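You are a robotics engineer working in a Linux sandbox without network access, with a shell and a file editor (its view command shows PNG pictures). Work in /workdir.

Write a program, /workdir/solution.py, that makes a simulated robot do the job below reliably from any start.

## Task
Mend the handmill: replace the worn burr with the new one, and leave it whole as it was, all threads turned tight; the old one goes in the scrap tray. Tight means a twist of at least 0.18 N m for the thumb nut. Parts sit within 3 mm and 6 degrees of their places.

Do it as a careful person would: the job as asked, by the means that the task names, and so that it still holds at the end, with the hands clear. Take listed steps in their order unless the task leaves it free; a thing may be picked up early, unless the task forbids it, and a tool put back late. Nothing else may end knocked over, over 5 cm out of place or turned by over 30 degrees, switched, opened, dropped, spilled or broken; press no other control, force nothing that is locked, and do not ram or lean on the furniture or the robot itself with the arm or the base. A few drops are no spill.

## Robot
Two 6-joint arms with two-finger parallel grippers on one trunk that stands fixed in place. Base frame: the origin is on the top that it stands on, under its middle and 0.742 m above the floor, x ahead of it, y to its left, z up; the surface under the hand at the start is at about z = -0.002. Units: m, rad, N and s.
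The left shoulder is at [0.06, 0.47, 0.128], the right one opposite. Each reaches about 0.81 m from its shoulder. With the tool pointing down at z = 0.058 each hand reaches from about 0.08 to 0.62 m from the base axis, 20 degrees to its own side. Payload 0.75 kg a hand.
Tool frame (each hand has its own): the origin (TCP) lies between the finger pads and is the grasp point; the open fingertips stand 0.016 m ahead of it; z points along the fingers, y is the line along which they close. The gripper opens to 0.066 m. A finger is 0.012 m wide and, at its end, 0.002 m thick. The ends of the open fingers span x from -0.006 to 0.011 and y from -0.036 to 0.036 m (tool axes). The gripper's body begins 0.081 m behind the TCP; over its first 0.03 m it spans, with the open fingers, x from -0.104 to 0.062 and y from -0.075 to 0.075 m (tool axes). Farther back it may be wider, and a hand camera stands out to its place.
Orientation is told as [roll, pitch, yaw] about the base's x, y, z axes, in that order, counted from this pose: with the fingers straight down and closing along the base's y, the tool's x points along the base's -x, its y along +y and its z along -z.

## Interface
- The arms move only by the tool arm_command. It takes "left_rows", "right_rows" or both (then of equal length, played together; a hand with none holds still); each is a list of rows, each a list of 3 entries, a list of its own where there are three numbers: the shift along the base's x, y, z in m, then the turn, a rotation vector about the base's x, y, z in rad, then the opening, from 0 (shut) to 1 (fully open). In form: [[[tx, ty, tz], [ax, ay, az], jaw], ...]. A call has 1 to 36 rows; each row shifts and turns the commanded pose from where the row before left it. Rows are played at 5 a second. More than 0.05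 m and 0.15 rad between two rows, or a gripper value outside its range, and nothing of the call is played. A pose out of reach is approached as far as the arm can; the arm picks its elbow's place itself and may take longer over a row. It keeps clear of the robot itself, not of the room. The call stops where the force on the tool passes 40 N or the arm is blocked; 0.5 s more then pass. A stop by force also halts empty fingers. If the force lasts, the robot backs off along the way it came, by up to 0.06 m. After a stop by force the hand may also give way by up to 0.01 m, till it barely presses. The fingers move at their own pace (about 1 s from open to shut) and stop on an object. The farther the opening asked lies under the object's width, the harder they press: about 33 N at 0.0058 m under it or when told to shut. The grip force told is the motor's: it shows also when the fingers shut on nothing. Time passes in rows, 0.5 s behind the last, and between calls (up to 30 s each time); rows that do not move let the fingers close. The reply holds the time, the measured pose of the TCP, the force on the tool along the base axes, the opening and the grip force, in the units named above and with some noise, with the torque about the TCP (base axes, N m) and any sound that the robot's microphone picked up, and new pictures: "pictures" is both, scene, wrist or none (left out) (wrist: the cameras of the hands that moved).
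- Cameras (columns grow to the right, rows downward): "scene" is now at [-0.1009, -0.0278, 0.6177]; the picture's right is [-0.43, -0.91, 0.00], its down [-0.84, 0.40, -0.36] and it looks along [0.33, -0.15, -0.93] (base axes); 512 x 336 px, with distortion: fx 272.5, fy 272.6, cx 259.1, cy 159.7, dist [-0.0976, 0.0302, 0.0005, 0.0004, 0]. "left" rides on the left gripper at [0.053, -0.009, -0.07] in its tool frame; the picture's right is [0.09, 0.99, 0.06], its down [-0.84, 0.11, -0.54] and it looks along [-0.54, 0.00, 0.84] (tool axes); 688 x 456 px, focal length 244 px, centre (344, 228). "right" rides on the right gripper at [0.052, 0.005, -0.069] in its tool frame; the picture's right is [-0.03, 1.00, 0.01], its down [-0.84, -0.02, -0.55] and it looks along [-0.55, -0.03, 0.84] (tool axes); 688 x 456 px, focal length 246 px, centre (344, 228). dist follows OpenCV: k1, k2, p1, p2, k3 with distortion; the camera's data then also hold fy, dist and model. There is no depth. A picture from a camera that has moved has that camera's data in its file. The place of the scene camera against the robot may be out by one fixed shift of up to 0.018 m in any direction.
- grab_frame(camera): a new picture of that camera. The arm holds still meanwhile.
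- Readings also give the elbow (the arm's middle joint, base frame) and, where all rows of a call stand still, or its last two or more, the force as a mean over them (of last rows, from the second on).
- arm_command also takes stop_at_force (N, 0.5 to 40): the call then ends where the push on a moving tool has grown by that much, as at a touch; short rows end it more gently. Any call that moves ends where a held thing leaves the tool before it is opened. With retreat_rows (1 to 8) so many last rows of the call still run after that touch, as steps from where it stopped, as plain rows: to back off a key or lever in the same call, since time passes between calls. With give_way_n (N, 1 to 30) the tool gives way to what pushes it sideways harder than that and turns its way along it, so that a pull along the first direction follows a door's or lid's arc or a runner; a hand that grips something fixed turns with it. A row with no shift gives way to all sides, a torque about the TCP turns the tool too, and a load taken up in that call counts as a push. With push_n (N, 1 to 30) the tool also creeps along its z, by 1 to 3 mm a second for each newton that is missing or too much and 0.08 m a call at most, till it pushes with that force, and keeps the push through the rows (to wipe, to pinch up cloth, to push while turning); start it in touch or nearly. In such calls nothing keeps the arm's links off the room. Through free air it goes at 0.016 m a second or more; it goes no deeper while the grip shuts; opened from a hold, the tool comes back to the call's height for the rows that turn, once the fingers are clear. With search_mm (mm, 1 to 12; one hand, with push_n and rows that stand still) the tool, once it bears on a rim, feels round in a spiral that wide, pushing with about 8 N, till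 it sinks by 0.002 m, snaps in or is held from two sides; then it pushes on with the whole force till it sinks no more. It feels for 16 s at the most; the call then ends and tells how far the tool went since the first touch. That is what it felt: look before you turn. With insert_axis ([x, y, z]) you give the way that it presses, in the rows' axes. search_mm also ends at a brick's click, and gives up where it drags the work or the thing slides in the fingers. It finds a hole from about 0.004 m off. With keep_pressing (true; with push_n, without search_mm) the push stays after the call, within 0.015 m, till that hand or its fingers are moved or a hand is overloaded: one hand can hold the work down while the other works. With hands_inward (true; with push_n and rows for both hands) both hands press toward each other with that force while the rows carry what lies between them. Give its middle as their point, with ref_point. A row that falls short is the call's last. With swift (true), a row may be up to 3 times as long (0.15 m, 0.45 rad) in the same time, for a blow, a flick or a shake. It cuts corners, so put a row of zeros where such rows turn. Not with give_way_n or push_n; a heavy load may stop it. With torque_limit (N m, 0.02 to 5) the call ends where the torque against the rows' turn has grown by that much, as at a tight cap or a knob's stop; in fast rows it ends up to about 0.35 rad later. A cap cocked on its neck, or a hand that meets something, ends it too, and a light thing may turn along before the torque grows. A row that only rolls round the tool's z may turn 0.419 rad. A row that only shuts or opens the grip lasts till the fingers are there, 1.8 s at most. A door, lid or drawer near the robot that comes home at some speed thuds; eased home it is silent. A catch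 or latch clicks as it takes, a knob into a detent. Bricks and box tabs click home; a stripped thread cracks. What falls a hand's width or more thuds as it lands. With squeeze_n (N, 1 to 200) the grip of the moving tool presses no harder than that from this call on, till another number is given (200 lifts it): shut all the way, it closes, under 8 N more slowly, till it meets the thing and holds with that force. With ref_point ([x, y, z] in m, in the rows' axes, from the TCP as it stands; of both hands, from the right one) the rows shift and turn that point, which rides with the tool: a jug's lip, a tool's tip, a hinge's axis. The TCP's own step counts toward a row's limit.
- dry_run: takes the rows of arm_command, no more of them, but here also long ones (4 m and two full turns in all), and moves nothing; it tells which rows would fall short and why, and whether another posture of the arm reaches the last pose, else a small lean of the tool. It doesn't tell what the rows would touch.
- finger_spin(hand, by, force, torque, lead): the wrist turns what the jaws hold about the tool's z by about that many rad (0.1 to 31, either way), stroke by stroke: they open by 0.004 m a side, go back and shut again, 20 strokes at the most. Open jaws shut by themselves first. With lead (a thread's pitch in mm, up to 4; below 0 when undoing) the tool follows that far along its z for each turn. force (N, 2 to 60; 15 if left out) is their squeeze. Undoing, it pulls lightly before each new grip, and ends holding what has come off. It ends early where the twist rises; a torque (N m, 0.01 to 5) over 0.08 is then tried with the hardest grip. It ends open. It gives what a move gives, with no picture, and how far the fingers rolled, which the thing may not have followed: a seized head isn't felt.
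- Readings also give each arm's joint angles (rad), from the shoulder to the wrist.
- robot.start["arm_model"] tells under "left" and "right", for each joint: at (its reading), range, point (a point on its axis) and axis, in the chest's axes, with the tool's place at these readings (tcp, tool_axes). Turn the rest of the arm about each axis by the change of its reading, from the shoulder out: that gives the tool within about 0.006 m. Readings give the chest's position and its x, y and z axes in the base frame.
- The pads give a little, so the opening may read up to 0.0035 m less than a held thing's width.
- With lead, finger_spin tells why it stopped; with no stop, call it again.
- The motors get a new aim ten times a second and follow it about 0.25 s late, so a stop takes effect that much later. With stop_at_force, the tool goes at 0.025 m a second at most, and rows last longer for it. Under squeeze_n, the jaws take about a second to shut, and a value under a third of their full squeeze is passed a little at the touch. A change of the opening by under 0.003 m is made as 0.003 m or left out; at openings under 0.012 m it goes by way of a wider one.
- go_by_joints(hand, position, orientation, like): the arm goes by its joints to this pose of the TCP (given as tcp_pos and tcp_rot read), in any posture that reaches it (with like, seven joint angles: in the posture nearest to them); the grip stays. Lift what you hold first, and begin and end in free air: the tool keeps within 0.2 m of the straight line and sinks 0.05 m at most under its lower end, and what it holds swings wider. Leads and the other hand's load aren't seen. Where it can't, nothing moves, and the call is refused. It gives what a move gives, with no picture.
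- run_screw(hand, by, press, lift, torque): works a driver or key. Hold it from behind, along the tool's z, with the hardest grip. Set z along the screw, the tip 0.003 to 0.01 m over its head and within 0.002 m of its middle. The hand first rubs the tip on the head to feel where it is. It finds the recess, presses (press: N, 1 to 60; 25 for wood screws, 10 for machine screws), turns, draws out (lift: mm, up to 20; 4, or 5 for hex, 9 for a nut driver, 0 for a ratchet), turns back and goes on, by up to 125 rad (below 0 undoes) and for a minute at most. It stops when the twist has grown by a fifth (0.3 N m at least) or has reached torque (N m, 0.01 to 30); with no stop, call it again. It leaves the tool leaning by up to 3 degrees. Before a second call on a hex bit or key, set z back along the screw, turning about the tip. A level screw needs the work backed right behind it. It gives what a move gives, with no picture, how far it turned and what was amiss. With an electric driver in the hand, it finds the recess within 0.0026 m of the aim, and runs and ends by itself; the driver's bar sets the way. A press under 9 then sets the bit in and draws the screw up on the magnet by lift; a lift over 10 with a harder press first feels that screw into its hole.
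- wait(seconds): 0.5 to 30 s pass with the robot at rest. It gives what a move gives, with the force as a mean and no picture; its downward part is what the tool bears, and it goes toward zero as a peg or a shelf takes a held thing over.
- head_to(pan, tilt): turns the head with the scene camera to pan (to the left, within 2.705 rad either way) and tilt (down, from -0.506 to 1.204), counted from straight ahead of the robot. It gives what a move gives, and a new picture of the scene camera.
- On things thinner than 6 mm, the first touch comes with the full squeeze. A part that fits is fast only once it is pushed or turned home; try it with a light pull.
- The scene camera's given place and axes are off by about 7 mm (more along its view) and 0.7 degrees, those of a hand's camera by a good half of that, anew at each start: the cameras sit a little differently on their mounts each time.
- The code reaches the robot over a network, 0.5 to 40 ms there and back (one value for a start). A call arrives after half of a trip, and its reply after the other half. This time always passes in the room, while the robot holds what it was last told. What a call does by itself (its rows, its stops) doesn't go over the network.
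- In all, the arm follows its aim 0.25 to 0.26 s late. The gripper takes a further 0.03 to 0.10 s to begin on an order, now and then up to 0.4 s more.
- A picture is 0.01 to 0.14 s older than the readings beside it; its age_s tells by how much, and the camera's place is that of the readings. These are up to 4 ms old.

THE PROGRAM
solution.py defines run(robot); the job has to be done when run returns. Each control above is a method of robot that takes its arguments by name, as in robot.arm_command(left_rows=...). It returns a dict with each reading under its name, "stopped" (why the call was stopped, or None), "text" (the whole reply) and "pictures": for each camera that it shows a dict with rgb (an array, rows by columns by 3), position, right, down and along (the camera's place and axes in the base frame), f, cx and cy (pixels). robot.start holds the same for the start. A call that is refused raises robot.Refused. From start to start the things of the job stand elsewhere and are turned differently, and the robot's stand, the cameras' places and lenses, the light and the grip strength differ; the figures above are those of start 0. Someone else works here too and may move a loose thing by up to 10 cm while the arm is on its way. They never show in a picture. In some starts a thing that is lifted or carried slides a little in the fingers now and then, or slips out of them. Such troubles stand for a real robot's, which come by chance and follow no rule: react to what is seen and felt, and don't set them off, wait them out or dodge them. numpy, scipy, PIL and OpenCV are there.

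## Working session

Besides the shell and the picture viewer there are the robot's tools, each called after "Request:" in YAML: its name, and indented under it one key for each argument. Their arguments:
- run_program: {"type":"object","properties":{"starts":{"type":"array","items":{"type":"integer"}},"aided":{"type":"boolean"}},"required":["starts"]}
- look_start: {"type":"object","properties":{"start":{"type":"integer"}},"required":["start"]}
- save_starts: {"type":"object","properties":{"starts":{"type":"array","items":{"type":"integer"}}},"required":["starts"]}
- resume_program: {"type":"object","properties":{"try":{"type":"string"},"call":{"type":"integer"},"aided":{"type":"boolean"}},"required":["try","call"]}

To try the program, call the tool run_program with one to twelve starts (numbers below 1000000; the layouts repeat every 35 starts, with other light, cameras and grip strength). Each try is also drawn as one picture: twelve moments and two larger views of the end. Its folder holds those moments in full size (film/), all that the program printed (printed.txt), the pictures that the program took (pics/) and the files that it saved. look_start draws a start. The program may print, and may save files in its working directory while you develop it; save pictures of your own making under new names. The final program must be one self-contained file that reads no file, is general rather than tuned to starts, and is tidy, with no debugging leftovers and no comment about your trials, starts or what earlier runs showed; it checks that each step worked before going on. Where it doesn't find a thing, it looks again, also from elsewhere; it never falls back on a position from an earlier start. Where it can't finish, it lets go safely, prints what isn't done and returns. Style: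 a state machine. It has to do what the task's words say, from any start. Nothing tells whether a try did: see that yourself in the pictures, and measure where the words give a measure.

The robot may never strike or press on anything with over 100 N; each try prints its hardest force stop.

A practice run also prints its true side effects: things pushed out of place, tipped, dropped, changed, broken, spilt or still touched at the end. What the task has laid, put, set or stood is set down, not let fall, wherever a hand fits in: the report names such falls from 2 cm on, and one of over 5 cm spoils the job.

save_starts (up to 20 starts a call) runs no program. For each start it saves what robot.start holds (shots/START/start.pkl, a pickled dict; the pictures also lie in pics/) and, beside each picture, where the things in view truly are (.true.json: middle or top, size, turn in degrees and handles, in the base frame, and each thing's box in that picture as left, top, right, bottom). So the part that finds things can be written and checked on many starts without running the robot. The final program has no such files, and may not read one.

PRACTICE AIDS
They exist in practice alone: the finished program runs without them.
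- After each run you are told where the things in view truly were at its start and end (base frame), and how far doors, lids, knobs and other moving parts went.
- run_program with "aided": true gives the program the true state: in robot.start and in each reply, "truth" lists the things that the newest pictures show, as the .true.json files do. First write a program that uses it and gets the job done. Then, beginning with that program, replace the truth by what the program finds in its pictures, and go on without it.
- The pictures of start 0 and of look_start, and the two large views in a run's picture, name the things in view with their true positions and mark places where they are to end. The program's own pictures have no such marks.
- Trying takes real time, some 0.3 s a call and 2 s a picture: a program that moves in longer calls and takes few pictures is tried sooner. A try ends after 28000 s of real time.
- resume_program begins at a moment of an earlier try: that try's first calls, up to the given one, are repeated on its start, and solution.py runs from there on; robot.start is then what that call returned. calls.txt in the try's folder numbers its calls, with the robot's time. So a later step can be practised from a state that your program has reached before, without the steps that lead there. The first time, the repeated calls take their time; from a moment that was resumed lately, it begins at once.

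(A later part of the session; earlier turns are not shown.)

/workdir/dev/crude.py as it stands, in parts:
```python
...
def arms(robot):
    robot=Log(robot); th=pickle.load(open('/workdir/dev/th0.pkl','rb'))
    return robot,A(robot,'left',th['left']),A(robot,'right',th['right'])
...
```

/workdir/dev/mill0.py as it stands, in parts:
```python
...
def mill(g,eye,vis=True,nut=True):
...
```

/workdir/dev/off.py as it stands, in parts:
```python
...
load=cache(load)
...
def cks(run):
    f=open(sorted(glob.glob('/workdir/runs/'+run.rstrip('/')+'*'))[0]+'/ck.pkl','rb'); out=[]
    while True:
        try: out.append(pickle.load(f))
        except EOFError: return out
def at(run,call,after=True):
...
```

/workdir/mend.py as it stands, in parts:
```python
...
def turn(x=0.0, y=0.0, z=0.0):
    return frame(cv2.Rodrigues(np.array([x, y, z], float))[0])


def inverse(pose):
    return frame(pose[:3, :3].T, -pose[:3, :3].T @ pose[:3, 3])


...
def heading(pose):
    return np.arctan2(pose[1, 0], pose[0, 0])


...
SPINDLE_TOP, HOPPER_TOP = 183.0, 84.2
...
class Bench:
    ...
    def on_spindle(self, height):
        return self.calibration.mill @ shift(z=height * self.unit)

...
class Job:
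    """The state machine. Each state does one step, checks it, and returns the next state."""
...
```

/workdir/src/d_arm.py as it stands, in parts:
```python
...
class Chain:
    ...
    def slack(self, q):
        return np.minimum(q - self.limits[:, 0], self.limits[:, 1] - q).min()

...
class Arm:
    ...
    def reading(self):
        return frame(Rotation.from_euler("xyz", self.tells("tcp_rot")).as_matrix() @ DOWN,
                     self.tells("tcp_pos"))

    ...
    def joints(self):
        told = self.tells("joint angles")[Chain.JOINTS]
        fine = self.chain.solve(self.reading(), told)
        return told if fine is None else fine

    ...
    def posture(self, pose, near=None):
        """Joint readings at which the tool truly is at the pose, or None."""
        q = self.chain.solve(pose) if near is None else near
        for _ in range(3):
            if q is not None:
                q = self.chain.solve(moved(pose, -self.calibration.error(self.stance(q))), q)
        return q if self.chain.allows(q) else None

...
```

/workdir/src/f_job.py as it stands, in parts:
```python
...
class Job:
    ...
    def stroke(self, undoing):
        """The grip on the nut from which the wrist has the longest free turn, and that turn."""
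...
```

```bash
cd /workdir && grep -n "class Pilot" src/e_bench.py && sed -n '/^class Pilot/,$p' src/e_bench.py
```

```text
351:class Pilot:
class Pilot:
    """Chooses poses that suit an arm, and takes it there clear of everything."""

    def __init__(self, bench, arm):
        self.bench, self.arm, self.chain = bench, arm, arm.chain
        self.shunned = []

    def strain(self, tool, columns, lift=0.04, gap=Arm.FULL_GAP):
        """How awkward a tool pose is from which the arm must also rise; infinite if impossible."""
        balls = hand_balls(gap)
        tips = balls[:, 2] > 0
        heights = apply(tool, balls[:, :3])[:, 2] - balls[:, 3] - self.bench.level
        room = np.min([clearances(tool, balls, columns), clearances(tool, balls, [POLE]) - 0.018,
                       np.where(balls[:, 2] > -0.05, np.inf, heights)], axis=0)
        q = self.arm.posture(tool) if np.all(room > -0.006 * tips) else None
        risen = self.arm.posture(shift(z=lift) @ tool, q) if self.chain.allows(q, 0.03) else None
        if risen is None:
            return np.inf
        slack = min(self.chain.slack(q), self.chain.slack(risen))
        folded = 0.16 - norm((apply(tool, [0, 0, -0.2]) - self.chain.points[0])[:2])
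        failed = [12 * np.exp(-norm(offset(tool, other) / np.repeat([0.4, 0.06], 3)) ** 2) for other in self.shunned]
        return norm([q[3] / 0.7, q[5] / 2.5, *np.maximum(0.03 - room, 0) / 0.012, max(folded, 0) / 0.025,
                     max(0.2 - slack, 0) / 0.05, min(room.min(), 0) / MM, *failed]) ** 2

    def easiest(self, *choices):
        """The easiest tool pose of several lists, of which the earlier are preferred."""
        columns = self.bench.columns()
        strain, tool = min(((self.strain(tool, columns, 0.02) + 3 * rank, tool)
                            for rank, tools in enumerate(choices) for tool in tools), key=lambda pair: pair[0])
        if strain == np.inf:
            raise Trouble(f"the {self.arm.side} hand has no room there")
        return tool

    def face(self, choices):
        """Goes to the easiest of some poses to look from, and opens empty fingers out of the camera's way."""
        self.travel(self.easiest(*choices))
        if not self.arm.load and self.arm.jaw < 1:
            self.arm.open()

    def face_mill(self, swing, tilt, distance):
        """Goes to look at the mill, from about that far round as seen from the shoulder."""
        middle = shift(*self.bench.on_spindle(140)[:3, 3])
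        bearing = self.chain.bearing(middle[:3, 3])
        self.face([vantage(middle @ turn(z=bearing + swing + side * aside), tilt + more, distance)
                   for side in (1, -1) for more in (0, aside / 2)] for aside in (0, 0.3, 0.6, 0.9))

    def face_table(self, x, y):
        """Goes to look down at a place on the table, past what the hand holds."""
        target = shift(x, y, self.bench.level + 0.01)
        beyond, distances = (0.07, (0.32, 0.25)) if self.arm.load else (0.0, (0.2, 0.25, 0.32))
        self.face([vantage(target @ way @ shift(x=beyond), 0.1, distance) for way in circle(12)]
                  for distance in distances)

    def grip(self, hold, side, tilt=None):
        """The tool's pose, in a part's frame, to grip it from one side."""
        line, tips = (shift(*np.array(place) * self.bench.unit) for place in ((hold.x, 0, 0), hold.tips))
        tilt = hold.tilts[0] if tilt is None else tilt
        return line @ side @ tips @ turn(y=-tilt) @ frame(DOWN) @ shift(*[0, 0, hold.beyond * MM] - FINGERTIPS)

    def seating(self, part, grip, columns):
        """The strain of putting the part on the mill with a grip, and the best way round for it."""
        seat, lift = self.bench.on_spindle(part.seat), (SPINDLE_TOP + 25 - part.seat) * self.bench.unit
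        ways = circle(part.ways)
        strains = [self.strain(seat @ way @ grip, columns, lift, part.holds[0].opening)
                   + 5 * (index > 0 and part is not self.bench.new) for index, way in enumerate(ways)]
        return min(strains), ways[np.argmin(strains)]

    def righting(self, part, grip):
        """How a grip lets a stray part be laid down: on its next rest toward upright, or so nearly
        that it settles there. Failing that as it lay, but handy for a better grip, which is told too."""
        side = turn(z=np.arctan2(-grip[0, 1], grip[1, 1]))
        forward, _, up = (inverse(side) @ grip)[:3, 2]
        tilt, way, goal = np.arctan2(forward, -up), np.sign(forward), np.pi / 2 * (abs(part.tipped) > 2)
        if not part.tipped and abs(tilt) < 1.2:
            return Righting(50 * (abs(tilt) - 0.6) ** 2 * (self.arm.side != part.home), frame(), [])
        for short in 0, 0.1, 0.2, 0.3:
            rest = self.bench.resting(part, turn(y=way * (goal + short)) @ inverse(side))
            body = hand_balls()[hand_balls()[:, 2] < -0.05]
            if abs(tilt) < goal + short + 0.95 and np.all(apply(rest @ grip, body[:, :3])[:, 2] > body[:, 3] + 0.006):
                return Righting(30 * short, rest, [self.grip(part.holds[1], side, way * (goal - 0.7))] if goal else [])
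        lying = abs(part.tipped) or part.rests[1]
        return Righting(100, self.bench.resting(part, turn(y=way * lying) @ inverse(side)),
                        [self.grip(part.holds[1], side, way * (lying - 0.7))])

    def plan_grip(self, part, hold):
        """The grip of a kind that is easiest, both where the part is and where it goes next."""
        columns, pose, gap = self.bench.columns(part), self.bench.pose(part), hold.opening
        pose, usual = pose if part.tipped else upright(pose), hold is part.holds[0]
        lift = (SPINDLE_TOP + 25 - part.seat) * self.bench.unit if part.place == ON_MILL else 0.04
        floor = apply(pose, self.bench.body(part).edges(np.zeros(3))[0])[:, 2].min()
        least, best = np.inf, None
        for side, tilt in product(hold.sides, hold.tilts):
            tool = pose @ self.grip(hold, side, tilt)
            askew = abs(tool[2, 1]) * gap / 2
            tips = apply(tool, FINGERTIPS)[2] - askew - 0.005 * abs(tool[2, 0])
            sunk = 0 if usual or part.place == ON_MILL else max(floor + MM - tips, 0)
            tool = shift(z=sunk) @ tool
            grip = inverse(pose) @ tool
            strain = norm([askew / 0.0025, sunk / 0.003, (part.place == LODGED) * norm(tool[:2, 2]) / 0.07]) ** 2
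            strain += self.strain(tool, columns, lift, gap) if strain < min(least, 25) else np.inf
            if strain < least and usual:
                strain += 2 * self.seating(part, grip, columns)[0]
            elif strain < least:
                strain += self.righting(part, grip).strain + self.strain(tool @ shift(z=-0.05), columns, 0.08, gap) / 2
            if strain < least:
                least, best = strain, grip
        return Plan(least, self.arm.side, hold, best)

    def plan_parking(self, part, table):
        """A pose on the bare table for the part in the hand that leaves room for the larger ones to come."""
        bench, grip = self.bench, inverse(part.pose)
        points, depths = table.points[::2, ::2], table.depth(table.bare)[::2, ::2]
        depths = np.minimum(depths, points[..., 0] + 0.025)
        for later in bench.hopper, bench.runner, bench.crank:
            if later.place == ON_MILL and later.home == part.side and bench.worn.place == ON_MILL:
                pose = self.best_place(later, frame(), self.grip(later.hold, frame()), [], points, depths)
                for x, y, radius, _ in bench.footprint(later, pose):
                    depths = np.minimum(depths, norm(points[..., :2] - [x, y], axis=2) - radius)
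        _, rest, next_grips = self.righting(part, grip)
        if part is bench.crank and part.astray and part.side == part.home and lean(rest) < 0.5:
            usual = [self.grip(part.holds[0], side) for side in circle(2)]
            next_grips = [grip for grip in usual if self.seating(part, grip, bench.columns())[0] < np.inf]
        return self.best_place(part, rest, grip, next_grips, points, depths)

    def remoteness(self, part, places):
        """How ill each place suits a part: far from the hands that need it, or in the way of the burrs."""
        bench, mill = self.bench, self.bench.calibration.mill
        shoulders = [bench.arms[side].chain.points[0, :2] for side in {self.arm.side, part.home}]
        reach = 0.42 if self.arm.side == part.home else 0.58
        costs = ((norm(places - (mill[:2, 3] + np.mean(shoulders, axis=0)) / 2, axis=2) / 0.2) ** 2
                 + sum((np.maximum(norm(places - shoulder, axis=2) - reach, 0) / 0.025) ** 2 for shoulder in shoulders)
                 + (np.maximum(0.12 - places[..., 0], 0) / 0.06) ** 2)
        if self.arm.side == part.home == bench.new.home:
            for pose in mill, bench.pose(bench.new), frame(), mill if bench.tray is None else bench.tray:
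                costs += (np.maximum(0.19 - norm(places - pose[:2, 3], axis=2), 0) / 0.025) ** 2
        return np.where(abs(places[..., 1]) > 0.37, np.inf, costs)

    def stretch(self, point, columns):
        """The strain of reaching out to a point on the table."""
        place = shift(*point + [0, 0, 0.02]) @ turn(z=self.chain.bearing(point))
        return min(self.strain(place @ turn(y=-tilt) @ frame(DOWN), columns, 0.1) for tilt in (0.35, 0.7))

    def best_place(self, part, rest, grip, next_grips, points, depths):
        """The pose for a part that best suits its grip and one of the next, on a grid of points each
        so far from all else."""
        def misfit(margin):
            return np.where(margin < 0.01, np.inf, np.maximum((0.032 - margin) / 0.008, (margin - 0.032) / 0.04) ** 2)

        bench, places = self.bench, points[..., :2]
        columns, costs, owner = bench.columns(), self.remoteness(part, places), Pilot(bench, bench.arms[part.home])
        hopes = costs + misfit(np.minimum(depths - bench.footprint(part, frame())[0].radius, 0.032))
        best, least = None, 80
        for index in zip(*np.unravel_index(np.argsort(hopes, axis=None), hopes.shape)):
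            if hopes[index] > least - 0.5:
                break
            if owner.arm is not self.arm:
                costs[index] += owner.stretch(points[index], columns)
            for way in circle(18):
                pose = shift(*points[index]) @ way @ rest
                margin = min(depths[abs(places[:, 0, 0] - x).argmin(), abs(places[0, :, 1] - y).argmin()] - radius
                             for x, y, radius, _ in bench.footprint(part, pose))
                cost = costs[index] + misfit(margin)
                if cost < least:
                    cost += self.strain(pose @ grip, columns, 0.1, part.hold.opening)
                if cost < least and next_grips:
                    cost += min(30, *(self.strain(pose @ one, columns, 0.1, part.hold.opening) for one in next_grips))
                if cost < least:
                    best, least = pose, cost
        if best is None:
            raise Trouble(f"there is no room to set the {part.name} down")
        return best

    def sweep(self, start, end, balls):
        """An eased path between two postures that swings out round the robot's pole."""
        whole = np.array([self.chain.forward(q)[1] @ (end - start) for q in np.linspace(start, end, 5)])
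        count = int(max(norm(whole[:, 3:], axis=1).max() / 0.02, norm(whole[:, :3], axis=1).max() / 0.075)) + 3
        path = start + np.sin(np.linspace(0, np.pi / 2, count))[:, None] ** 2 * (end - start)

        def room(q):
            return clearances(self.chain.forward(q)[0], balls, [POLE]).min()

        least = min(0.045, room(start), room(end)) - MM
        for q in path:
            while room(q) < least:
                q[0] -= 0.005
        return path

    def balls(self):
        part = self.arm.load
        if part is None:
            return hand_balls(self.arm.gap())
        points = apply(part.pose, self.bench.body(part).edges(np.array([0.1, 0, -1]))[0][::7])
        return np.vstack([hand_balls(self.arm.gap()), np.c_[points, np.zeros(len(points))]])

    def raised(self, tool, q, height):
        """A pose and posture brought up toward a height: straight, or about the shoulder of a stretched arm."""
        choices = [shift(z=height - tool[2, 3]) @ tool]
        shoulder = shift(*self.chain.points[1]) @ turn(z=self.chain.bearing(tool[:3, 3]))
        if apart(tool, shoulder) > 0.48:
            choices.append(shoulder @ turn(y=-0.03) @ inverse(shoulder) @ tool)
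        for pose in choices if height > tool[2, 3] else ():
            posture = self.arm.posture(pose, q)
            if posture is not None:
                return pose, posture
        return tool, q

    def travel(self, goal):
        """Goes up as far as needed, across, and down to the goal."""
        arm, columns, balls = self.arm, self.bench.columns(), self.balls()
        start = arm.pose()
        ends, postures = [start, goal], [arm.joints(), arm.posture(goal)]
        if postures[1] is None:
            raise Hindered(f"the {arm.side} arm cannot reach there")
        best, most = None, 0.002
        for height in np.arange(min(start[2, 3], goal[2, 3]), 0.4, 0.015):
            ends, postures = zip(*[self.raised(end, q, height) for end, q in zip(ends, postures)])
            path = self.sweep(*postures, balls)
            errors = np.linspace(*[arm.calibration.error(arm.stance(q)) for q in postures], len(path))
            room = min(clearances(moved(self.chain.forward(q)[0], error), balls, columns).min()
                       for q, error in zip(path, errors))
            if room > most + MM:
                best, most = (*ends, path), room
            if room > 0.025:
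                break
        if best is None:
            raise Hindered(f"the {arm.side} arm finds no clear way")
        first, last, path = best
        if first is not start:
            arm.glide(first, 0.015)
        arm.drive(path)
        if last is not goal:
            cramped = norm(goal[:2, 3] - self.chain.points[0, :2]) < 0.18
            arm.glide(goal, 0.005 if cramped else 0.015)

    def rest(self):
        """Draws the hand up beside its shoulder, out of the other's way and the camera's."""
        x, y, _ = self.chain.points[0]
        goal = shift(x, y, 0.35) @ turn(z=-0.5 * np.sign(y)) @ shift(x=0.19) @ frame(DOWN)
        if norm(offset(goal, self.arm.pose())[3:]) > 0.04:
            self.travel(goal)
```

```bash
cd /workdir && ls runs | tail -20; ls runs/084_start774; cat runs/084_start774/printed.txt; grep -n "Trouble\|==" runs/084_start774/trace.txt | tail -40; cat dev/wrap.py; cat t.sh; cat solution.py
```

```text
072_start774
072_start775
072_start776
072_start777
072_start778
072_start779
072_start780
072_start781
074_start774
075_start774
076_start774
077_start774
078_start766
079_start798
080_start774
081_start798
082_start766
083_start774
084_start774
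085_start798
calls.txt
ck.pkl
film
film.png
log.pkl
pics
printed.txt
solution.py
trace.txt
views.pkl
Trouble: the crank has slid in the fingers.
Trouble: the left arm was held up: out of reach.
Trouble: the left arm cannot reach there.
Trouble: the left arm cannot reach there.
Trouble: the left arm cannot reach there.
Trouble: the left arm cannot reach there.
Trouble: the left arm cannot reach there.
Trouble: the left arm cannot reach there.
Trouble: the left arm cannot reach there.
Trouble: the left arm cannot reach there.
Not done: putting the thumb nut on the mill; it is on the mill.
"""dev wrapper: logs calls, prints traces, saves checkpoints"""
import sys; sys.path.insert(0,'/workdir/dev'); sys.path.insert(0,'/workdir')
import mend, pickle, time, os, shutil, copy
from mend import *
from base import Log, truth, extra
np.set_printoptions(precision=1,suppress=True,linewidth=190)
TN={'thumb nut':'thumb','crank':'crank','hopper':'brass','runner':'runner','worn burr':'worn','new burr':'new'}
class G: drops=None; way=0; n=0; pic=None; f=None; job=None; views=None; first=None
def say(*a): print(G.n,*a,file=G.f,flush=True)
def sp(p): return f"{p[:3,3]*1e3} r{np.degrees(Rotation.from_matrix(p[:3,:3]).as_euler('xyz'))}"
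def patch(cls,name):
    def deco(fn):
        old=getattr(cls,name); setattr(cls,name,lambda s,*a,**k: fn(old,s,*a,**k))
    return deco
@patch(Link,'call')
def _(old,s,name,**k):
    G.n+=1; drop=None
    if name=='arm_command' and G.job and G.drops and G.job.goal:
        arm=G.job.arm; key=arm.side+'_rows'; tag=(G.job.part.name,G.job.goal==ON_MILL)
        if not arm.load: G.way=0
        elif tag in G.drops and key in k:
            aim=arm.aim; left=2
            for i,row in enumerate(k[key]):
                G.way+=norm(row[0]); aim=moved(aim,np.r_[row[1],row[0]])
                if G.way>G.drops[tag]:
                    row[2]=min(1.,(arm.gap()+.012)/.066); drop=key; left-=1
                    if not left: k[key]=k[key][:i+1]; break
            if drop: say('   DROP',tag,G.drops.pop(tag)); print('(test drop)',tag)
    r=old(s,name,**k)
    if drop:
        G.n+=1; d=offset(arm.reading(),aim); r=dict(old(s,name,**{drop:[[d[3:].tolist(),d[:3].tolist(),row[2]]]})); r['stopped']='the held thing left the tool'
    if r.get('pictures'): G.pic=r
    x=[l for l in extra(r) if 'stops so far' not in l] if name=='arm_command' else 0
    if x: say('   !',x)
    return r
def keep(view,body,fit,tag):
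    if G.views and fit.pose is not None: pickle.dump((G.n,tag,fit.quality,view.project(apply(fit.pose,view.outline(body,fit.pose)[0]))),G.views); G.views.flush()
@patch(View,'fit')
def _(old,s,body,*a,**k):
    G.fit=old(s,body,*a,**k); G.body=body; return G.fit
def anchor(b):
    t=G.first; return b.calibration.mill[:3,3]-[*t['centre'][:2],t['foot_top_z'][0]-69.5*b.unit] if t else None
@patch(Bench,'sight_mill')
def _(old,s,arm,view,near):
    p=inverse(s.calibration.mill)@arm.pose(); vp=view.pose; ok=old(s,arm,view,near); q=inverse(s.calibration.mill)@arm.pose()
    v2=copy.copy(view); v2.pose=vp; keep(v2,G.body,G.fit,'mill')
    raw=inverse(G.fit.pose)@vp@inverse(arm.camera) if G.fit.pose is not None else p
    say(f'   mill {arm.side[0]} q{G.fit.quality:.2f} raw',offset(raw,p)*1e3,'took',offset(q,p)*1e3,f'unit {s.unit*1e3:.3f} yaw {np.degrees(heading(s.calibration.mill)):.1f}',s.calibration.mill[:3,3]*1e3); return ok
@patch(Bench,'measure')
def _(old,s,part,view,*a,**k):
    p=s.pose(part); ok=old(s,part,view,*a,**k); q=s.pose(part); keep(view,G.body,G.fit,part.name); t=truth(G.pic,TN[part.name]); e=''
    if t and G.first: e=f"ERR {(apply(q,np.array([40*(part.name=='crank'),0,part.bulk[-1][2]/2])*s.unit)-anchor(s)-t['centre'])*1e3} yaw {np.degrees(wrap(heading(q)-np.radians(t['yaw']),6.283/part.ways)):.0f} tilt {np.degrees(lean(q)):.0f}/{t['tilt']}"
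    say(f'   {part.name} {part.place} q{G.fit.quality:.2f} d',offset(q,p)*1e3,sp(part.pose),e); return ok
@patch(Bench,'candidates')
def _(old,s,part,view,*a):
    r=old(s,part,view,*a); say('   cand',part.name,[(round(float(f.quality),2),f.pose[:3,3]*1e3,round(np.degrees(lean(f.pose)))) for f in r[:2]],(t:=truth(G.pic,TN[part.name])) and (t['centre'],t['tilt']))
    for f in r[:1]: keep(view,s.body(part),f,'cand')
    return r
@patch(Bench,'find_lodged')
def _(old,s,part,views):
    f=old(s,part,views)
    if f.pose is not None: say('   lodged',round(float(f.quality),2),s.middle(part,f.pose)*1e3,round(np.degrees(lean(f.pose))),(t:=truth(G.pic,TN[part.name])) and (t['centre'],t['tilt']))
    return f
@patch(Job,'see_load')
def _(old,s):
    g=s.grip
    try: old(s)
    finally: say('   slide',s.part.name,offset(s.part.pose@g@shift(*FINGERTIPS),shift(*FINGERTIPS))*1e3)
@patch(TableMap,'tray')
def _(old,s,*a):
    r=old(s,*a); say('   tray',r is not None and sp(r)); return r
@patch(Bench,'turned_over')
def _(old,s,*a): r=old(s,*a); say('   turned over',r is not None,round(G.fit.quality,2)); return r
@patch(Pilot,'face_table')
def _(old,s,x,y): say('   face',s.arm.side,round(x,3),round(y,3)); old(s,x,y)
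@patch(Arm,'shut')
def _(old,s): old(s); say('   shut',s.gap(),s.tells('grasp_force'))
@patch(Arm,'settle')
def _(old,s,goal,*a,**k):
    n=G.n; old(s,goal,*a,**k); say('   settle',G.n-n,offset(s.pose(),goal)*1e3)
@patch(Arm,'glide')
def _(old,s,goal,*a,**k):
    old(s,goal,*a,**k)
    if k.get('learn') is False: say('   push',offset(s.pose(),goal)*1e3,'F',s.tells('ft_force'),f'h {G.job.height():.1f}')
@patch(Arm,'screw')
def _(old,s,*a,**k):
    r=old(s,*a,**k); say(f'   screw {r} q6 {s.joints()[5]:.3f} twist {s.twist():.2f} gap {s.gap()}',(inverse(s.pose())@G.job.bench.on_spindle(183))[:3,3]*1e3,s.tells('ft_force')); return r
STATES='survey choose seek approach take unscrew lift park scrap mount align ease start_thread screw_down tighten slacken release check inspect recover give_up finish'.split()
def state(name):
    old=getattr(Job,name)
    def new(s):
        say(name.upper(),s.part.name,f'clock {s.bench.link.readings["clock"]} cpu {time.process_time():.0f} wall {time.time()-G.t0:.0f}')
        link=s.bench.link; r,rd=link.robot,link.readings; link.robot=None; link.readings={k:v for k,v in rd.items() if k!='pictures'}
        pickle.dump((G.n,name,s,G.first),G.ck); G.ck.flush(); link.robot,link.readings=r,rd
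        return old(s)
    setattr(Job,name,new)
for n in STATES:
    if hasattr(Job,n): state(n)
def checkpoints(run):
    import glob; f=open(sorted(glob.glob('/workdir/runs/'+run.rstrip('/')+'*'))[0]+'/ck.pkl','rb')
    while True:
        try: yield pickle.load(f)
        except EOFError: return
def go(robot,resume=None,log=True,drops=None,most=6):
    G.drops=drops
    G.f=open('trace.txt','w'); G.ck=open('ck.pkl','wb'); G.views=open('views.pkl','wb'); G.t0=time.time()
    if log: robot=Log(robot)
    if resume:
        n,name,job,G.first=[c for c in checkpoints(resume[0]) if c[0]==resume[1]][-1]; G.job=job
        job.bench.link.robot=robot; job.bench.link.readings={**job.bench.link.readings,**robot.start}; first=getattr(job,resume[2] if len(resume)>2 else name)
        for p,q in zip(job.bench.parts,make_parts()):
            p.hold=next((g for g,h in zip(q.holds,p.holds) if h is p.hold),p.hold)
            for k,v in vars(q).items():
                if k not in('landmark','place','pose','side','tipped','missed','hold'): setattr(p,k,v)
        for pl in job.pilots.values(): pl.shunned=getattr(pl,'shunned',[])
        for p in job.bench.parts:
            if getattr(p,'fell',0) and not p.missed: p.missed=(np.zeros(3),)
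        keepsurvey=Job.survey
        def once(s): Job.survey=keepsurvey; return first
        Job.survey=once
    else:
        G.first=truth(robot.start,'brass'); G.job=job=Job(robot)
    job.run(); say('END',f'cpu {time.process_time():.0f} wall {time.time()-G.t0:.0f}')
#!/bin/sh
# t.sh run from to : compact trace
awk -v a=$2 -v b=$3 '$1>=a && $1<=b' $(ls -d runs/$1* | head -1)/trace.txt | sed -E 's/ +/ /g; s/\[ /[/g; s/ \]/]/g; s/ took \[[^]]*\]//; s/ cpu.*//; s/ yaw -?[0-9.]+ \[.*//; s/(on the mill|in a hand|on the table|in the scrap tray) //' | cut -c1-150
import sys; sys.path.insert(0,'/workdir/dev')
import wrap as W, mend
from mend import *
def trial(s):
    b,arm,p=s.bench,s.arm,s.part
    for angle in 0.15,-0.2,0.3:
        arm.screw(b.calibration.mill,angle,step=0.05); s.troubles=1
        try: s.lift(); s.mount(); print('runner',angle,round(heading(b.runner.pose),3)); s.align(); s.see_load(); print(s.height())
        except Trouble as t: print(t)
        b.runner.pose=frame()
    s.troubles=0
    s.ease(); s.release(); s.check()
def twisted(s):
    for a in s.bench.arms.values(): a.aim=a.reading()
    s.troubles=1
    s.see_load()
    return s.release
mend.Job.trial=trial; mend.Job.twisted=twisted
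def run(robot):
    import glob,re
    for f in sorted(glob.glob('/workdir/runs/0[5-7]*/trace.txt')):
        m=re.search(r'(\d+) EASE crank clock %s '%robot.start['clock'],open(f).read())
        if m: return W.go(robot,resume=(f.split('/')[3],int(m[1]),'trial'))
    W.go(robot,resume=('074_start774',452,'twisted'))
```

```bash
cd /workdir && grep -n "CHOOSE" runs/084_start774/trace.txt; ./t.sh 084 120 400 | tail -80
```

```text
101:111 CHOOSE crank clock 1100.1 cpu 43 wall 192
120 settle 1 [-1.7 -2.9 -0.1 0.9 0.5 0.6]
121 shut 0.0287 32.6
121 LIFT thumb nut clock 1118.3
122 push [7.6 -1.3 -1.6 0.5 0.9 -1.4] F [0. 0.1 -3.9] h 37.7
123 settle 1 [-1.7 -4.6 -2.7 0.8 -0.3 -0.1]
124 thumb nut q0.73 d [-1. 10.9 1.1 -0. -0. -0.2] [1.8 0.2 20.3] r[-179.1 -0.3 135.2] ERR [0.2 -1.5 0.2] yaw -11 tilt 1/0
124 slide thumb nut [-7. 14.7 2.8 -0.2 0.2 0.2]
124 MOUNT thumb nut clock 1121.4
127 ! ['left hand out of reach, approached as far as the arm can: row 1 (row 1: the arm is stretched; short by 0.007 m and 0.017 rad)']
127 RECOVER thumb nut clock 1132.2
127 LIFT thumb nut clock 1132.2
127 RECOVER thumb nut clock 1132.2
127 LIFT thumb nut clock 1132.2
127 RECOVER thumb nut clock 1132.2
127 LIFT thumb nut clock 1132.2
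127 RECOVER thumb nut clock 1132.2
127 LIFT thumb nut clock 1132.2
127 RECOVER thumb nut clock 1132.2
127 LIFT thumb nut clock 1132.2
127 RECOVER thumb nut clock 1132.2
127 LIFT thumb nut clock 1132.2
127 RECOVER thumb nut clock 1132.2
127 LIFT thumb nut clock 1132.2
127 RECOVER thumb nut clock 1132.2
127 LIFT thumb nut clock 1132.2
127 GIVE_UP thumb nut clock 1132.2
127 LIFT thumb nut clock 1132.2
128 FINISH thumb nut clock 1133.5
128 END
```

```bash
cd /workdir; ./t.sh 084 108 121; tail -12 runs/084_start774/calls.txt | cut -c1-300; cat dev/off.py; cat dev/lg.py
```

```text
108 push [2. -0.2 0. 0.1 0. 0.] F [-1.3 3.5 -1.2] h 163.4
110 CHECK crank clock 1100.1
111 crank q0.81 d [-7.4 -3.3 -0.3 -0.6 0.8 -0.5] [-1.6 0.1 1.2] r[-0.2 6.2 1.8] ERR [-1. 0.3 -0.5] yaw -0 tilt 6/6
111 CHOOSE crank clock 1100.1
111 APPROACH thumb nut clock 1100.1
115 thumb nut q0.71 d [4.4 3.8 -0.1 7.9 -2.5 2.4] [191.3 189.8 -3.7] r[0.5 0.2 21.4] ERR [0.8 -2. -0.5] yaw -11 tilt 0/0
115 TAKE thumb nut clock 1111.7
117 settle 2 [-2.4 -0.3 5.3 0.2 1. 0.1]
119 thumb nut q0.70 d [4.4 -6.3 0.3 0.1 0.1 0.1] [191.3 189.8 -3.5] r[0.6 -0.3 21.4] ERR [0.8 -2. -0.4] yaw -11 tilt 1/0
120 settle 1 [-1.7 -2.9 -0.1 0.9 0.5 0.6]
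121 shut 0.0287 32.6
121 LIFT thumb nut clock 1118.3
646 1114.5 s arm_command
647 1115.6 s arm_command
648 1115.6 s grab_frame
649 1117.0 s arm_command
650 1118.3 s arm_command
651 1120.5 s arm_command
652 1121.4 s arm_command
653 1121.4 s grab_frame
654 1125.5 s arm_command
655 1131.4 s arm_command
656 1132.2 s arm_command
657 1133.5 s arm_command
"""offline: at(run,call) -> job with that call's readings, view"""
import sys; sys.path.insert(0,'/workdir/dev'); sys.path.insert(0,'/workdir')
from lg import *; from base import truth
import mend; from mend import *
from functools import cache
np.set_printoptions(precision=1,suppress=True,linewidth=190)
load=cache(load)
@cache
def cks(run):
    f=open(sorted(glob.glob('/workdir/runs/'+run.rstrip('/')+'*'))[0]+'/ck.pkl','rb'); out=[]
    while True:
        try: out.append(pickle.load(f))
        except EOFError: return out
def at(run,call,after=True):
    import copy
    L=load(run); c=([c for c in cks(run) if c[0]>=call]+cks(run)[-1:])[0] if after else [c for c in cks(run) if c[0]<call][-1]
    job=copy.deepcopy(c[2]); b=job.bench; j=call
    for p,q in zip(b.parts,make_parts()):
        p.hold=next((g for g,h in zip(q.holds,getattr(p,'holds',())) if h is p.hold),p.hold or q.hold)
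        for k,v in vars(q).items():
            if k not in('landmark','place','pose','side','tipped','missed','hold'): setattr(p,k,v)
    for pl in job.pilots.values(): pl.shunned=getattr(pl,'shunned',[])
    while 'left_tcp_pos' not in L[j][2]: j-=1
    b.link.readings=L[j][2]; view=None
    if L[call][2].get('pictures'):
        side=list(L[call][2]['pictures'])[0]; P=pic(L[call],side)
        view=View(P,b.scene_error@camera_pose(P) if side=='scene' else b.arms[side].pose()@b.arms[side].camera)
    return job,b,view
import pickle,cv2,numpy as np,glob
def load(run):
    out=[]
    if not run.startswith('/'): run=sorted(glob.glob('/workdir/runs/'+run.rstrip('/')+'*'))[0]
    f=open(run+'/log.pkl','rb')
    while True:
        try: out.append(pickle.load(f))
        except EOFError: break
    return out
def pic(entry,cam):
    p=dict(entry[2]['pictures'][cam]); p['rgb']=cv2.imdecode(p['rgb'],1); return p
```

```bash
cd /workdir && cat > /tmp/r1.py <<'E'
import sys; sys.path.insert(0,'/workdir/dev')
from off import *
np.set_printoptions(precision=3,suppress=True,linewidth=190)
mend.Job.twisted=mend.Job.trial=None
L=load('084')
for n in range(120,129):
    job,b,v=at('084',n)
    a=b.arms['left']
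    r=L[n][2]
    print(n,L[n][0],len(L[n][1].get('left_rows',[])),a.joints(),a.reading()[:3,3],'slack',a.chain.slack(a.joints()), r.get('left_ft_force'))
print(a.chain.limits.T)
for c in cks('084'):
    if c[0]>=111: print(c[0],c[1],c[2].bench.arms['left'].bias)
print(L[127][2]['text'])
print(np.array([np.r_[r[0],r[1]] for r in L[127][1]['left_rows']]))
job,b,v=at('084',124)
a=b.arms['left']; part=job.part
way=turn(z=heading(job.stroke(undoing=False)[0] @ part.pose))
goal=b.on_spindle(SPINDLE_TOP+20)@way@inverse(part.pose)
print('goal',goal[:3,3],a.posture(goal), b.calibration.mill[:3,3])
E
python3 /tmp/r1.py
```

```text
120 arm_command 3 [ 1.125  0.097  2.216 -0.001  0.809  0.686] [0.195 0.187 0.018] slack 0.5589366708014094 [0.6, 0.8, 1.9]
121 arm_command 2 [1.125 0.097 2.219 0.003 0.806 0.687] [0.195 0.188 0.018] slack 0.5563819807792566 [1.0, 0.0, 2.8]
122 arm_command 8 [ 1.125  0.012  2.167 -0.002  0.95   0.689] [0.195 0.189 0.056] slack 0.6997333597619123 [0.0, 0.1, -3.9]
123 arm_command 2 [ 1.125  0.007  2.167 -0.001  0.944  0.687] [0.195 0.187 0.057] slack 0.6937986865229816 [1.4, -3.6, -3.4]
124 grab_frame 0 [ 1.125  0.007  2.167 -0.001  0.944  0.687] [0.195 0.187 0.057] slack 0.6937986865229816 None
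125 arm_command 13 [ 1.123 -0.14   1.711  0.006  1.556  0.673] [0.198 0.181 0.234] slack 0.5733918909792033 [0.9, 0.6, -3.3]
126 arm_command 27 [1.383 0.823 0.248 0.008 2.112 2.741] [ 0.155 -0.037  0.232] slack -0.20172334081618026 [0.5, 3.1, -1.1]
127 arm_command 2 [1.383 0.816 0.262 0.008 2.104 2.743] [ 0.155 -0.037  0.232] slack -0.1877242233946581 [0.2, 3.2, -1.3]
128 arm_command 2 [1.385 0.827 0.281 0.006 2.088 2.744] [ 0.155 -0.04   0.222] slack -0.16895584449731216 [0.9, -7.1, 1.3]
[[-2.984 -1.745  0.45  -1.6    0.25  -2.984]
 [ 2.984  1.152  3.037  1.6    2.129  2.984]]
111 choose [-0.006 -0.013  0.02  -0.003 -0.007 -0.007]
111 approach [-0.006 -0.013  0.02  -0.003 -0.007 -0.007]
115 take [-0.026  0.012  0.013  0.024 -0.027 -0.04 ]
121 lift [-0.023  0.018  0.006  0.026 -0.027 -0.045]
124 mount [-0.023  0.018  0.006  0.028 -0.026 -0.045]
127 recover [-0.006 -0.028  0.043  0.009 -0.049 -0.012]
127 lift [-0.006 -0.028  0.043  0.009 -0.049 -0.012]
127 recover [-0.006 -0.028  0.043  0.009 -0.049 -0.012]
127 lift [-0.006 -0.028  0.043  0.009 -0.049 -0.012]
127 recover [-0.006 -0.028  0.043  0.009 -0.049 -0.012]
127 lift [-0.006 -0.028  0.043  0.009 -0.049 -0.012]
127 recover [-0.006 -0.028  0.043  0.009 -0.049 -0.012]
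127 lift [-0.006 -0.028  0.043  0.009 -0.049 -0.012]
127 recover [-0.006 -0.028  0.043  0.009 -0.049 -0.012]
127 lift [-0.006 -0.028  0.043  0.009 -0.049 -0.012]
127 recover [-0.006 -0.028  0.043  0.009 -0.049 -0.012]
127 lift [-0.006 -0.028  0.043  0.009 -0.049 -0.012]
127 recover [-0.006 -0.028  0.043  0.009 -0.049 -0.012]
127 lift [-0.006 -0.028  0.043  0.009 -0.049 -0.012]
127 recover [-0.006 -0.028  0.043  0.009 -0.049 -0.012]
127 lift [-0.006 -0.028  0.043  0.009 -0.049 -0.012]
127 give_up [-0.006 -0.028  0.043  0.009 -0.049 -0.012]
127 lift [-0.006 -0.028  0.043  0.009 -0.049 -0.012]
128 finish [-0.006 -0.028  0.043  0.009 -0.049 -0.012]
clock: 1132.2
left_tcp_pos: [0.1546, -0.0368, 0.2321]
left_tcp_rot: [0.023, -0.036, 1.356]
left_ft_force: [0.2, 3.2, -1.3]
left_moment: [-0.05, -0.06, -0.06]
left_finger_gap: 0.0287
left_grasp_force: 33.3
left_joint angles: [1.384, 0.822, 0.0, 0.251, 0.009, 2.11, 2.744]
left_elbow: [0.109, 0.2139, 0.2891]
left hand out of reach, approached as far as the arm can: row 1 (row 1: the arm is stretched; short by 0.007 m and 0.017 rad)
right_tcp_pos: [0.2322, -0.3784, 0.3581]
right_tcp_rot: [0.005, -0.059, 0.438]
right_ft_force: [0.2, 0.4, -0.9]
right_moment: [0.02, -0.01, 0.02]
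right_finger_gap: 0.0394
right_grasp_force: 0.1
right_joint angles: [0.485, -0.475, 0.0, 1.578, 0.003, 1.981, 0.049]
right_elbow: [-0.0151, -0.5089, 0.4219]
left joints allow a turn about the tool's z of: [5.76, -0.175]
chest position: [-0.0, -0.0, 0.1278]
chest axes: [[1.0, 0.0, 0.0], [0.0, 1.0, 0.0], [0.0, 0.0, 1.0]]
head pan, tilt: [0.002, 1.119]
[[-0.002 -0.001  0.004 -0.014 -0.008  0.004]
 [-0.004  0.002 -0.003 -0.02  -0.012  0.008]]
goal [ 0.146 -0.03   0.226] [ 1.404  0.628  0.634 -0.011  1.878  2.77 ] [ 0.146 -0.031 -0.004]
```

```bash
cd /workdir && sed -n '1,350p' src/e_bench.py
```

```text
# ---------------------------------------------------------------------------- the bench

Column = namedtuple("Column", "x y radius top")
POLE = Column(0, 0, 0.026, 0.7)
SHOULDERS = np.array([[0.06, 0.47], [0.06, -0.47]])
HEAD_POSES = ((0.0, 1.12), (-0.6, 1.15), (0.6, 1.15))
SURE = 0.5


class Bench:
    """What is known of the things on the table, and the looks that keep it up to date."""

    def __init__(self, robot):
        self.link, self.calibration = Link(robot), Calibration()
        self.arms = {side: Arm(self.link, side, self.calibration) for side in ("left", "right")}
        self.parts = make_parts()
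        self.nut, self.crank, self.hopper, self.runner, self.worn, self.new = self.parts
        self.table = self.tray = None
        self.bystanders = []
        self.scene_error = frame()

    @property
    def unit(self):
        return self.calibration.unit

    @property
    def level(self):
        return self.calibration.mill[2, 3]

    def on_spindle(self, height):
        return self.calibration.mill @ shift(z=height * self.unit)

    def holder(self, part):
        if part.place == ON_MILL:
            return self.on_spindle(part.seat)
        return self.arms[part.side].pose() if part.place == IN_HAND else frame()

    def pose(self, part):
        return self.holder(part) @ part.pose

    def middle(self, part, pose=None):
        x, _, top = part.bulk[-1]
        return apply(self.pose(part) if pose is None else pose, np.array([x, 0, top]) * self.unit / 2)

    def sunk(self, part, pose):
        """Whether a pose lies too far under the part's seat to be true."""
        return pose[2, 3] < self.on_spindle(part.seat)[2, 3] - 0.007

    def note(self, part, place, pose):
        part.place = place
        part.pose = inverse(self.holder(part)) @ pose

    def note_lost(self, part):
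        part.missed += (self.middle(part),)
        self.note(part, LOST, self.pose(part))

    def note_found(self, part, pose):
        lodged = self.middle(part, pose)[2] > self.level + 0.06
        part.tipped = lean(pose) if lodged else min(part.rests, key=lambda rest: abs(rest - lean(pose)))
        self.note(part, LODGED if lodged else ON_TABLE, self.as_before(part, pose))

    def as_before(self, part, pose):
        """Of the poses in which an upright hopper or runner looks the same, the nearest to its last heading."""
        if part.tipped or part not in (self.hopper, self.runner):
            return pose
        back = heading(self.pose(part)) - heading(pose)
        return pose @ turn(z=back - wrap(back, np.pi / 2) * (part is self.runner))

    def body(self, part):
        return Body(part.pieces, self.unit)

    def mill_body(self, parts=()):
        return Body(MILL_BASE + [(piece, at + [0, 0, part.seat]) for part in parts for piece, at in part.pieces],
                    self.unit)

    def others(self, *parts):
        return [part for part in self.parts if part.place != LOST and part not in parts]

    def solids(self, *without, mill=True):
        """All that may block a camera's sight, as (body, pose) pairs."""
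        return ([(self.body(part), self.pose(part)) for part in self.others(*without)]
                + [(fingers(arm.gap()), arm.pose()) for arm in self.arms.values()]
                + [(self.mill_body(), self.calibration.mill)] * mill)

    def resting(self, part, axes):
        """The pose in which a part, turned like that, lies on a floor with its middle over the origin."""
        points = apply(axes, self.body(part).edges(np.zeros(3))[0])
        low, high = points.min(0), points.max(0)
        return shift(*-(low + high)[:2] / 2, -low[2]) @ axes if lean(axes) > 0.01 else frame()

    def footprint(self, part, pose):
        """A part as upright columns."""
        slope = np.sin(lean(pose))
        return [Column(*middle[:2], radius, middle[2] + slope * radius)
                for x, radius, top in np.array(part.bulk) * self.unit
                for middle in apply(pose, [(x, 0, top), (x, 0, top / 2), (x, 0, 0)][:3 if lean(pose) > 0.2 else 1])]

    def columns(self, *without):
        """All that a hand has to keep clear of, but for the robot's pole."""
        def column(pose, x, y, radius, top):
            x, y, top = apply(pose, np.array([x, y, top]) * self.unit)
            return Column(x, y, radius * self.unit, top)

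        mill = self.calibration.mill
        found = [Column(0, 0, 0.058, 0.07),
                 column(mill, 0, 0, 4, SPINDLE_TOP), column(mill, 0, 0, 58, 65), column(mill, 0, 0, 72, 9)]
        for x, y in SHOULDERS:
            found += [Column(x, y, 0.07, 0.2), Column(x, y, 0.12, 0.08)]
        for x, y in product((1, -1), repeat=2):
            found += [column(mill, 40 * x, 40 * y, 25, 64), column(mill, 55 * x, 48 * y, 26, 9)]
        for part in self.others(*without):
            if part is self.hopper and self.nut.place == LODGED:
                found += [column(self.pose(part), x, y, 1.5, top) for x, y, top in ring(44, HOPPER_TOP)[:, :3]]
            elif part.place != IN_HAND:
                found += self.footprint(part, self.pose(part))
        if self.tray is not None:
            found += [Column(*apply(self.tray, [0.029 * i, 0.024 * j, 0])[:2], 0.002, self.level + 0.022)
                      for i, j in product(range(-2, 3), repeat=2) if 2 in (abs(i), abs(j))]
        return np.array(found + self.bystanders)

    # The scene camera

    def scene(self, head=HEAD_POSES[0]):
        picture = self.link.call("head_to", pan=head[0], tilt=head[1])["pictures"]["scene"]
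        return View(picture, self.scene_error @ camera_pose(picture))

    def spot_mill(self):
        """Finds the mill roughly, and returns the view that shows it."""
        for head in HEAD_POSES:
            view = self.scene(head)
            fit = view.search(self.mill_body(self.others()), np.array([0.22, 0, 0]), (0.2, 0.36), 1)[0]
            if fit.quality > 0.38:
                self.calibration.start_at(upright(fit.pose))
                return view
        raise Trouble("the mill is not to be seen")

    def map_table(self, view, spotted):
        """Sets the scene camera right by the mill, and notes the tray and what else stands there."""
        body, mill = self.mill_body(self.others()), self.calibration.mill
        rough = shift(*spotted[:3, 3]) @ turn(z=heading(mill))
        sight, aside = (rough - view.pose)[:3, 3], span(0.006, 0.002)
        poses = np.concatenate([variations(shift(*sight * share) @ rough, view.pose, 0, 0, 0, aside, aside, 0)
                                for share in span(0.12, 0.01)])
        seen = view.fit(body, rough, rough, [0.015] * 3 + [0.03] * 3, poses).pose
        error = shift(*(mill - seen)[:3, 3])
        self.scene_error, view.pose, view.blockers = error @ self.scene_error, error @ view.pose, self.solids()
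        self.table = table = TableMap(view, self.level + 0.01)
        strange = table.seen & ~table.bare & ~table.near(mill, 0.115)
        if self.find_tray(view):
            strange &= ~table.near(self.tray, 0.09)
        depths = table.depth(table.without_specks(strange, 41 * self.unit))
        self.bystanders = []
        for (x, y, _), depth in zip(table.points[::4, ::4].reshape(-1, 3), depths[::4, ::4].flat):
            if depth:
                flat = x < 0.06 or norm(SHOULDERS - [x, y], axis=1).min() < 0.19
                top = 0.012 if flat else min(0.15 + 1.4 * depth, 0.29)
                self.bystanders.append(Column(x, y, 0.004, self.level + top))

    def find_tray(self, view):
        view.blockers = self.solids()
        pose = TableMap(view, self.level + 0.018).tray()
        if pose is not None:
            self.tray = pose
        return pose is not None

    def candidates(self, part, view, middle, half, rests=(0,)):
        """Fits of a part that may lie anywhere in a field on the table, the likeliest first."""
        view.blockers = self.solids(part)
        middle = np.array([*middle, self.level])
        fits = [fit._replace(quality=fit.quality - self.doubt(part, view, fit.pose)) for rest in rests
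                for fit in view.search(self.body(part), middle, half, part.ways, self.resting(part, turn(x=rest)))
                if fit is not NO_FIT]
        return ranked(fit for fit in fits if fit.quality > 0.2)

    def doubt(self, part, view, pose):
        """How much speaks against a fit: things there that it cannot stand over, the colour of the other burr,
        a look that was in vain, or edges that match by chance, as those of the mill do and any on the flat.
        It speaks for a fit that the part was set down just so."""
        middle, flat = self.middle(part, pose), abs(pose[2, 2])
        missed = [norm(middle - place) < 0.025 for place in part.missed]
        as_left = norm(middle - self.middle(part)) < 0.012 and abs(lean(pose) - lean(self.pose(part))) < 0.4
        mill = Column(*self.calibration.mill[:2, 3], 0.065, 0)
        others = [other for other in self.others(part) if part is not self.hopper or other.place == ON_MILL]
        taken = ([POLE, mill, *(column._replace(radius=0.012) for column in self.bystanders if column.top > 0.1)]
                 + [column._replace(radius=column.radius + 0.004)
                    for other in others for column in self.footprint(other, self.pose(other))])
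        red, green, _ = np.median(view.colours(apply(pose, ring(19, 12)[:, :3] * self.unit)), axis=0)
        return (sum(norm(middle[:2] - [x, y]) < radius for x, y, radius, _ in taken)
                + (part.pieces is BURR and (red > 1.35 * green) != (part is self.worn))
                + 0.1 * sum(missed[1:]) - 0.1 * (as_left and not any(missed))
                + 0.1 * flat + 0.15 * (1 - flat) * (norm(middle[:2] - mill[:2]) < 0.1))

    def turned_over(self, part, view):
        """The pose of a nut or new burr that was thought upright but lies on its head, else None."""
        pose, nudges = self.pose(part), span(0.0075, 0.00125)
        other = pose @ shift(z=part.bulk[0][2] * self.unit) @ turn(x=np.pi)
        if part is self.new:
            return None if self.toothed(view, pose) else other
        fits = [view.fit(self.body(part), near, near, [0.02] * 3 + [0.005] * 3,
                         variations(near, near, 0, 0, 0, nudges, nudges, nudges)) for near in (pose, other)]
        return fits[1].pose if fits[1].quality > fits[0].quality - 0.16 else None

    def toothed(self, view, pose):
        """Whether ridges run outward on the upper face of a burr."""
        rows = np.vstack([ring(radius, 12.4) for radius in (16, 18, 20, 22)]) * self.unit
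        pixels, ahead = (view.project(apply(pose, rows[:, :3] + step * rows[:, 3:])) for step in (0, 1))
        trust = view.match(pixels, (ahead - pixels) / norm(ahead - pixels, axis=1)[:, None], 3)[1]
        return np.mean(trust > 0.4) > 0.15

    # The cameras on the hands

    def hand_view(self, arm):
        picture = self.link.picture(arm.side)
        if arm.camera is None:
            arm.place_camera(picture)
        if arm.camera is None:
            raise Trouble(f"the {arm.side} camera does not show its fingers")
        return View(picture, arm.pose() @ arm.camera)

    def sight_mill(self, arm, view, near):
        """Corrects the arm's readings, if the view shows the mill near that pose."""
        landmarks = [part for part in self.parts if part.landmark]
        view.blockers = self.solids(*landmarks, mill=False)
        poses = variations(near, view.pose, 0, 0, 0, *[span(0.005, 0.00125)] * 3)
        fit = view.fit(self.mill_body(landmarks), near, shift(*arm.pose()[:3, 3]), [0.015] * 3 + [0.003] * 3, poses)
        if fit.quality > SURE:
            self.calibration.add(arm, inverse(fit.pose) @ view.pose, fit.weight)
            view.pose = arm.pose() @ arm.camera
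        return fit.quality > SURE

    def first_look(self, arm):
        """Seeks the whole mill widely: first its hopper, then the rest about that."""
        view = self.hand_view(arm)
        view.blockers = self.solids(*self.parts, mill=False)
        near, aside = self.pose(self.hopper), span(0.045, 0.002)
        hopper = view.fit(self.body(self.hopper), near, near, [0.04] * 3 + [0.03] * 3,
                          variations(near, view.pose, 0, 0, 0, aside, aside, span(0.045, 0.005)), tries=5)
        if hopper.pose is None:
            return False
        rim, tilts = upright(hopper.pose @ shift(z=HOPPER_TOP * self.unit)), span(0.12, 0.015)
        fits = []
        for quarter in range(4):
            near = rim @ turn(z=quarter * np.pi / 2) @ shift(z=-(self.hopper.seat + HOPPER_TOP) * self.unit)
            fits.append(view.fit(self.mill_body(self.others()), near, rim, [0.1] * 3 + [0.01] * 3,
                                 variations(near, rim, tilts, tilts, span(0.18, 0.03), 0, 0, 0)))
        seen = ranked(fits)[0].pose
        if not self.calibration.sightings:
            quarters = round(heading(inverse(self.calibration.mill) @ seen) / (np.pi / 2))
            self.calibration.start_at(self.calibration.mill @ turn(z=quarters * np.pi / 2))
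        return abs(heading(inverse(self.calibration.mill) @ seen)) < 0.5 and self.sight_mill(arm, view, seen)

    def find_on_spindle(self, part, view):
        """Seeks a part on or just over its seat, turned any way. True if it is there."""
        view.blockers = self.solids(part)
        body, seat = self.body(part), self.on_spindle(part.seat)
        poses = ranked(view.best(body, seat @ turn(z=yaw) @ turn(y=droop), 0, 0, span(0.2, 0.02), 0, 0, span(0.013, MM))
                       for yaw in span(np.pi / part.ways + 0.2, 0.4) for droop in (0, 0.05, 0.1))
        fit = ranked(view.refine(body, pose, pose, seat, [0.03, 0.03, 0.1, 0.0003, 0.0003, 0.003])
                     for pose, _, _ in poses[:4])[0]
        there = fit.quality > SURE and not self.sunk(part, fit.pose)
        if there:
            part.tipped = 0
            self.note(part, ON_MILL, self.as_before(part, fit.pose))
        return there

    def find_lodged(self, part, views):
        """The best fit in several views of a part that has fallen on the mill and slants toward the spindle
        or away."""
        body, nudges, places, fits = self.body(part), span(0.005, 0.0025), [], [NO_FIT]
        for view in views:
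            view.blockers = self.solids(part)
        for (radius, height, most), way in product(part.nooks, circle(24)):
            middle = self.on_spindle(height) @ way @ shift(x=radius * self.unit)
            for slant in span(most, 0.3):
                near = middle @ turn(y=slant) @ shift(*-self.middle(part, frame()))
                poses = variations(near, middle, 0, 0, 0, nudges, nudges, nudges)
                scores = sum(view.scores(body, near, poses) for view in views)
                places.append(Fit(poses[scores.argmax()], scores.max(), None))
        for pose, _, _ in ranked(places)[:12]:
            each = ranked(view.refine(body, pose, pose, pose, [0.06] * 3 + [0.002] * 3, (3, 2, 2, 1.5))
                          for view in views)
            fits.append(each[0]._replace(quality=np.mean([fit.quality for fit in each]) + 0.15))
        return ranked(fits)[0]

    def find_on_table(self, part, view, middle):
        """The best fit of a part that rests in any way near a place on the table."""
        best = NO_FIT
        for half, rests in (0.12, part.rests[:1]), (0, part.rests[1:]), (0.06, part.rests[1:]):
            if best.quality < 0.68:
                best = ranked([best, *self.candidates(part, view, middle, (half, half), rests)])[0]
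        return best

    def measure(self, part, view, reach=0.005):
        """Brings a part's pose up to date. True if the view shows it within that reach."""
        view.blockers = self.solids(part)
        near, shifts = self.pose(part), span(reach, max(0.00125, reach / 12))
        tilts = span(min(30 * reach, 0.75), 0.03)
        mounted = part.place == ON_MILL
        loose, threaded = mounted and part is self.crank, mounted and part is self.nut
        if part.place == IN_HAND:
            tool = self.holder(part)
            pivot = tool @ shift(0.003, 0, 0.01) @ turn(y=np.arctan2(-tool[2, 0], -tool[2, 2]))
            spread = np.array([3, 12, 12, 0.6, 0.14, 0.6]) * reach
            poses = variations(near, pivot, span(0.12 * (reach > 0.005), 0.04), tilts, 0,
                               span(min(reach, 0.009), 0.00125), 0, np.arange(-0.005, reach, 0.00125))
        elif part.tipped:
            pivot, spread = shift(*self.middle(part)), [0.05] * 3 + [0.005, 0.005, 0.003]
            poses = variations(near, pivot, 0, 0, span(0.04, 0.04), shifts, shifts, shifts)
        else:
            pivot = near = upright(near)
            aside = 0.001 if threaded else 0.005
            spread = [0.015, 0.1 if loose else 0.015, 0.1, aside, aside, 0.003]
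            poses = variations(near, pivot, 0, tilts if loose else 0, span(0.04, 0.04), shifts, shifts, shifts)
        fit = view.fit(self.body(part), near, pivot, spread, poses)
        there = fit.quality > (0.4 if threaded else 0.45) and not (mounted and self.sunk(part, fit.pose))
        if there:
            self.note(part, part.place, fit.pose)
        return there


# ---------------------------------------------------------------------------- planning

FINGERTIPS = np.array([0.0035, 0, 0.0154])
Plan = namedtuple("Plan", "strain side hold grip")
Righting = namedtuple("Righting", "strain rest next_grips")


def hand_balls(gap=Arm.FULL_GAP):
    """The hand as balls: x, y, z in the tool's frame, and radius."""
    paired = np.array([[0.004, gap / 2, 0.008, 0.005], [0.002, gap / 2 + 0.011, -0.03, 0.014],
                       [0, 0.055, -0.09, 0.025]])
    return np.vstack([paired, paired * [1, -1, 1, 1], [0.058, 0, -0.085, 0.028], [-0.078, 0, -0.118, 0.028],
                      [0, 0, -0.14, 0.045], [0, 0, -0.2, 0.045]])


def clearances(tool, balls, columns):
    """How far each ball that rides on the tool is from the nearest of some upright columns."""
    middles = apply(tool, balls[:, :3])[:, None]
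    x, y, radius, top = np.array(columns).T
    aside, above = np.hypot(middles[..., 0] - x, middles[..., 1] - y) - radius, middles[..., 2] - top
    distance = np.where(np.minimum(aside, above) > 0, np.hypot(aside, above), np.maximum(aside, above))
    return distance.min(1) - balls[:, 3]


def vantage(target, tilt, distance):
    """The tool pose from which the camera, facing along the target's x, sees it below the fingers."""
    seen_at = np.array([0.052, 0, -0.07]) + distance * np.array([-0.4, 0, 0.92])
    return target @ turn(y=-tilt) @ frame(DOWN) @ shift(*-seen_at)
```

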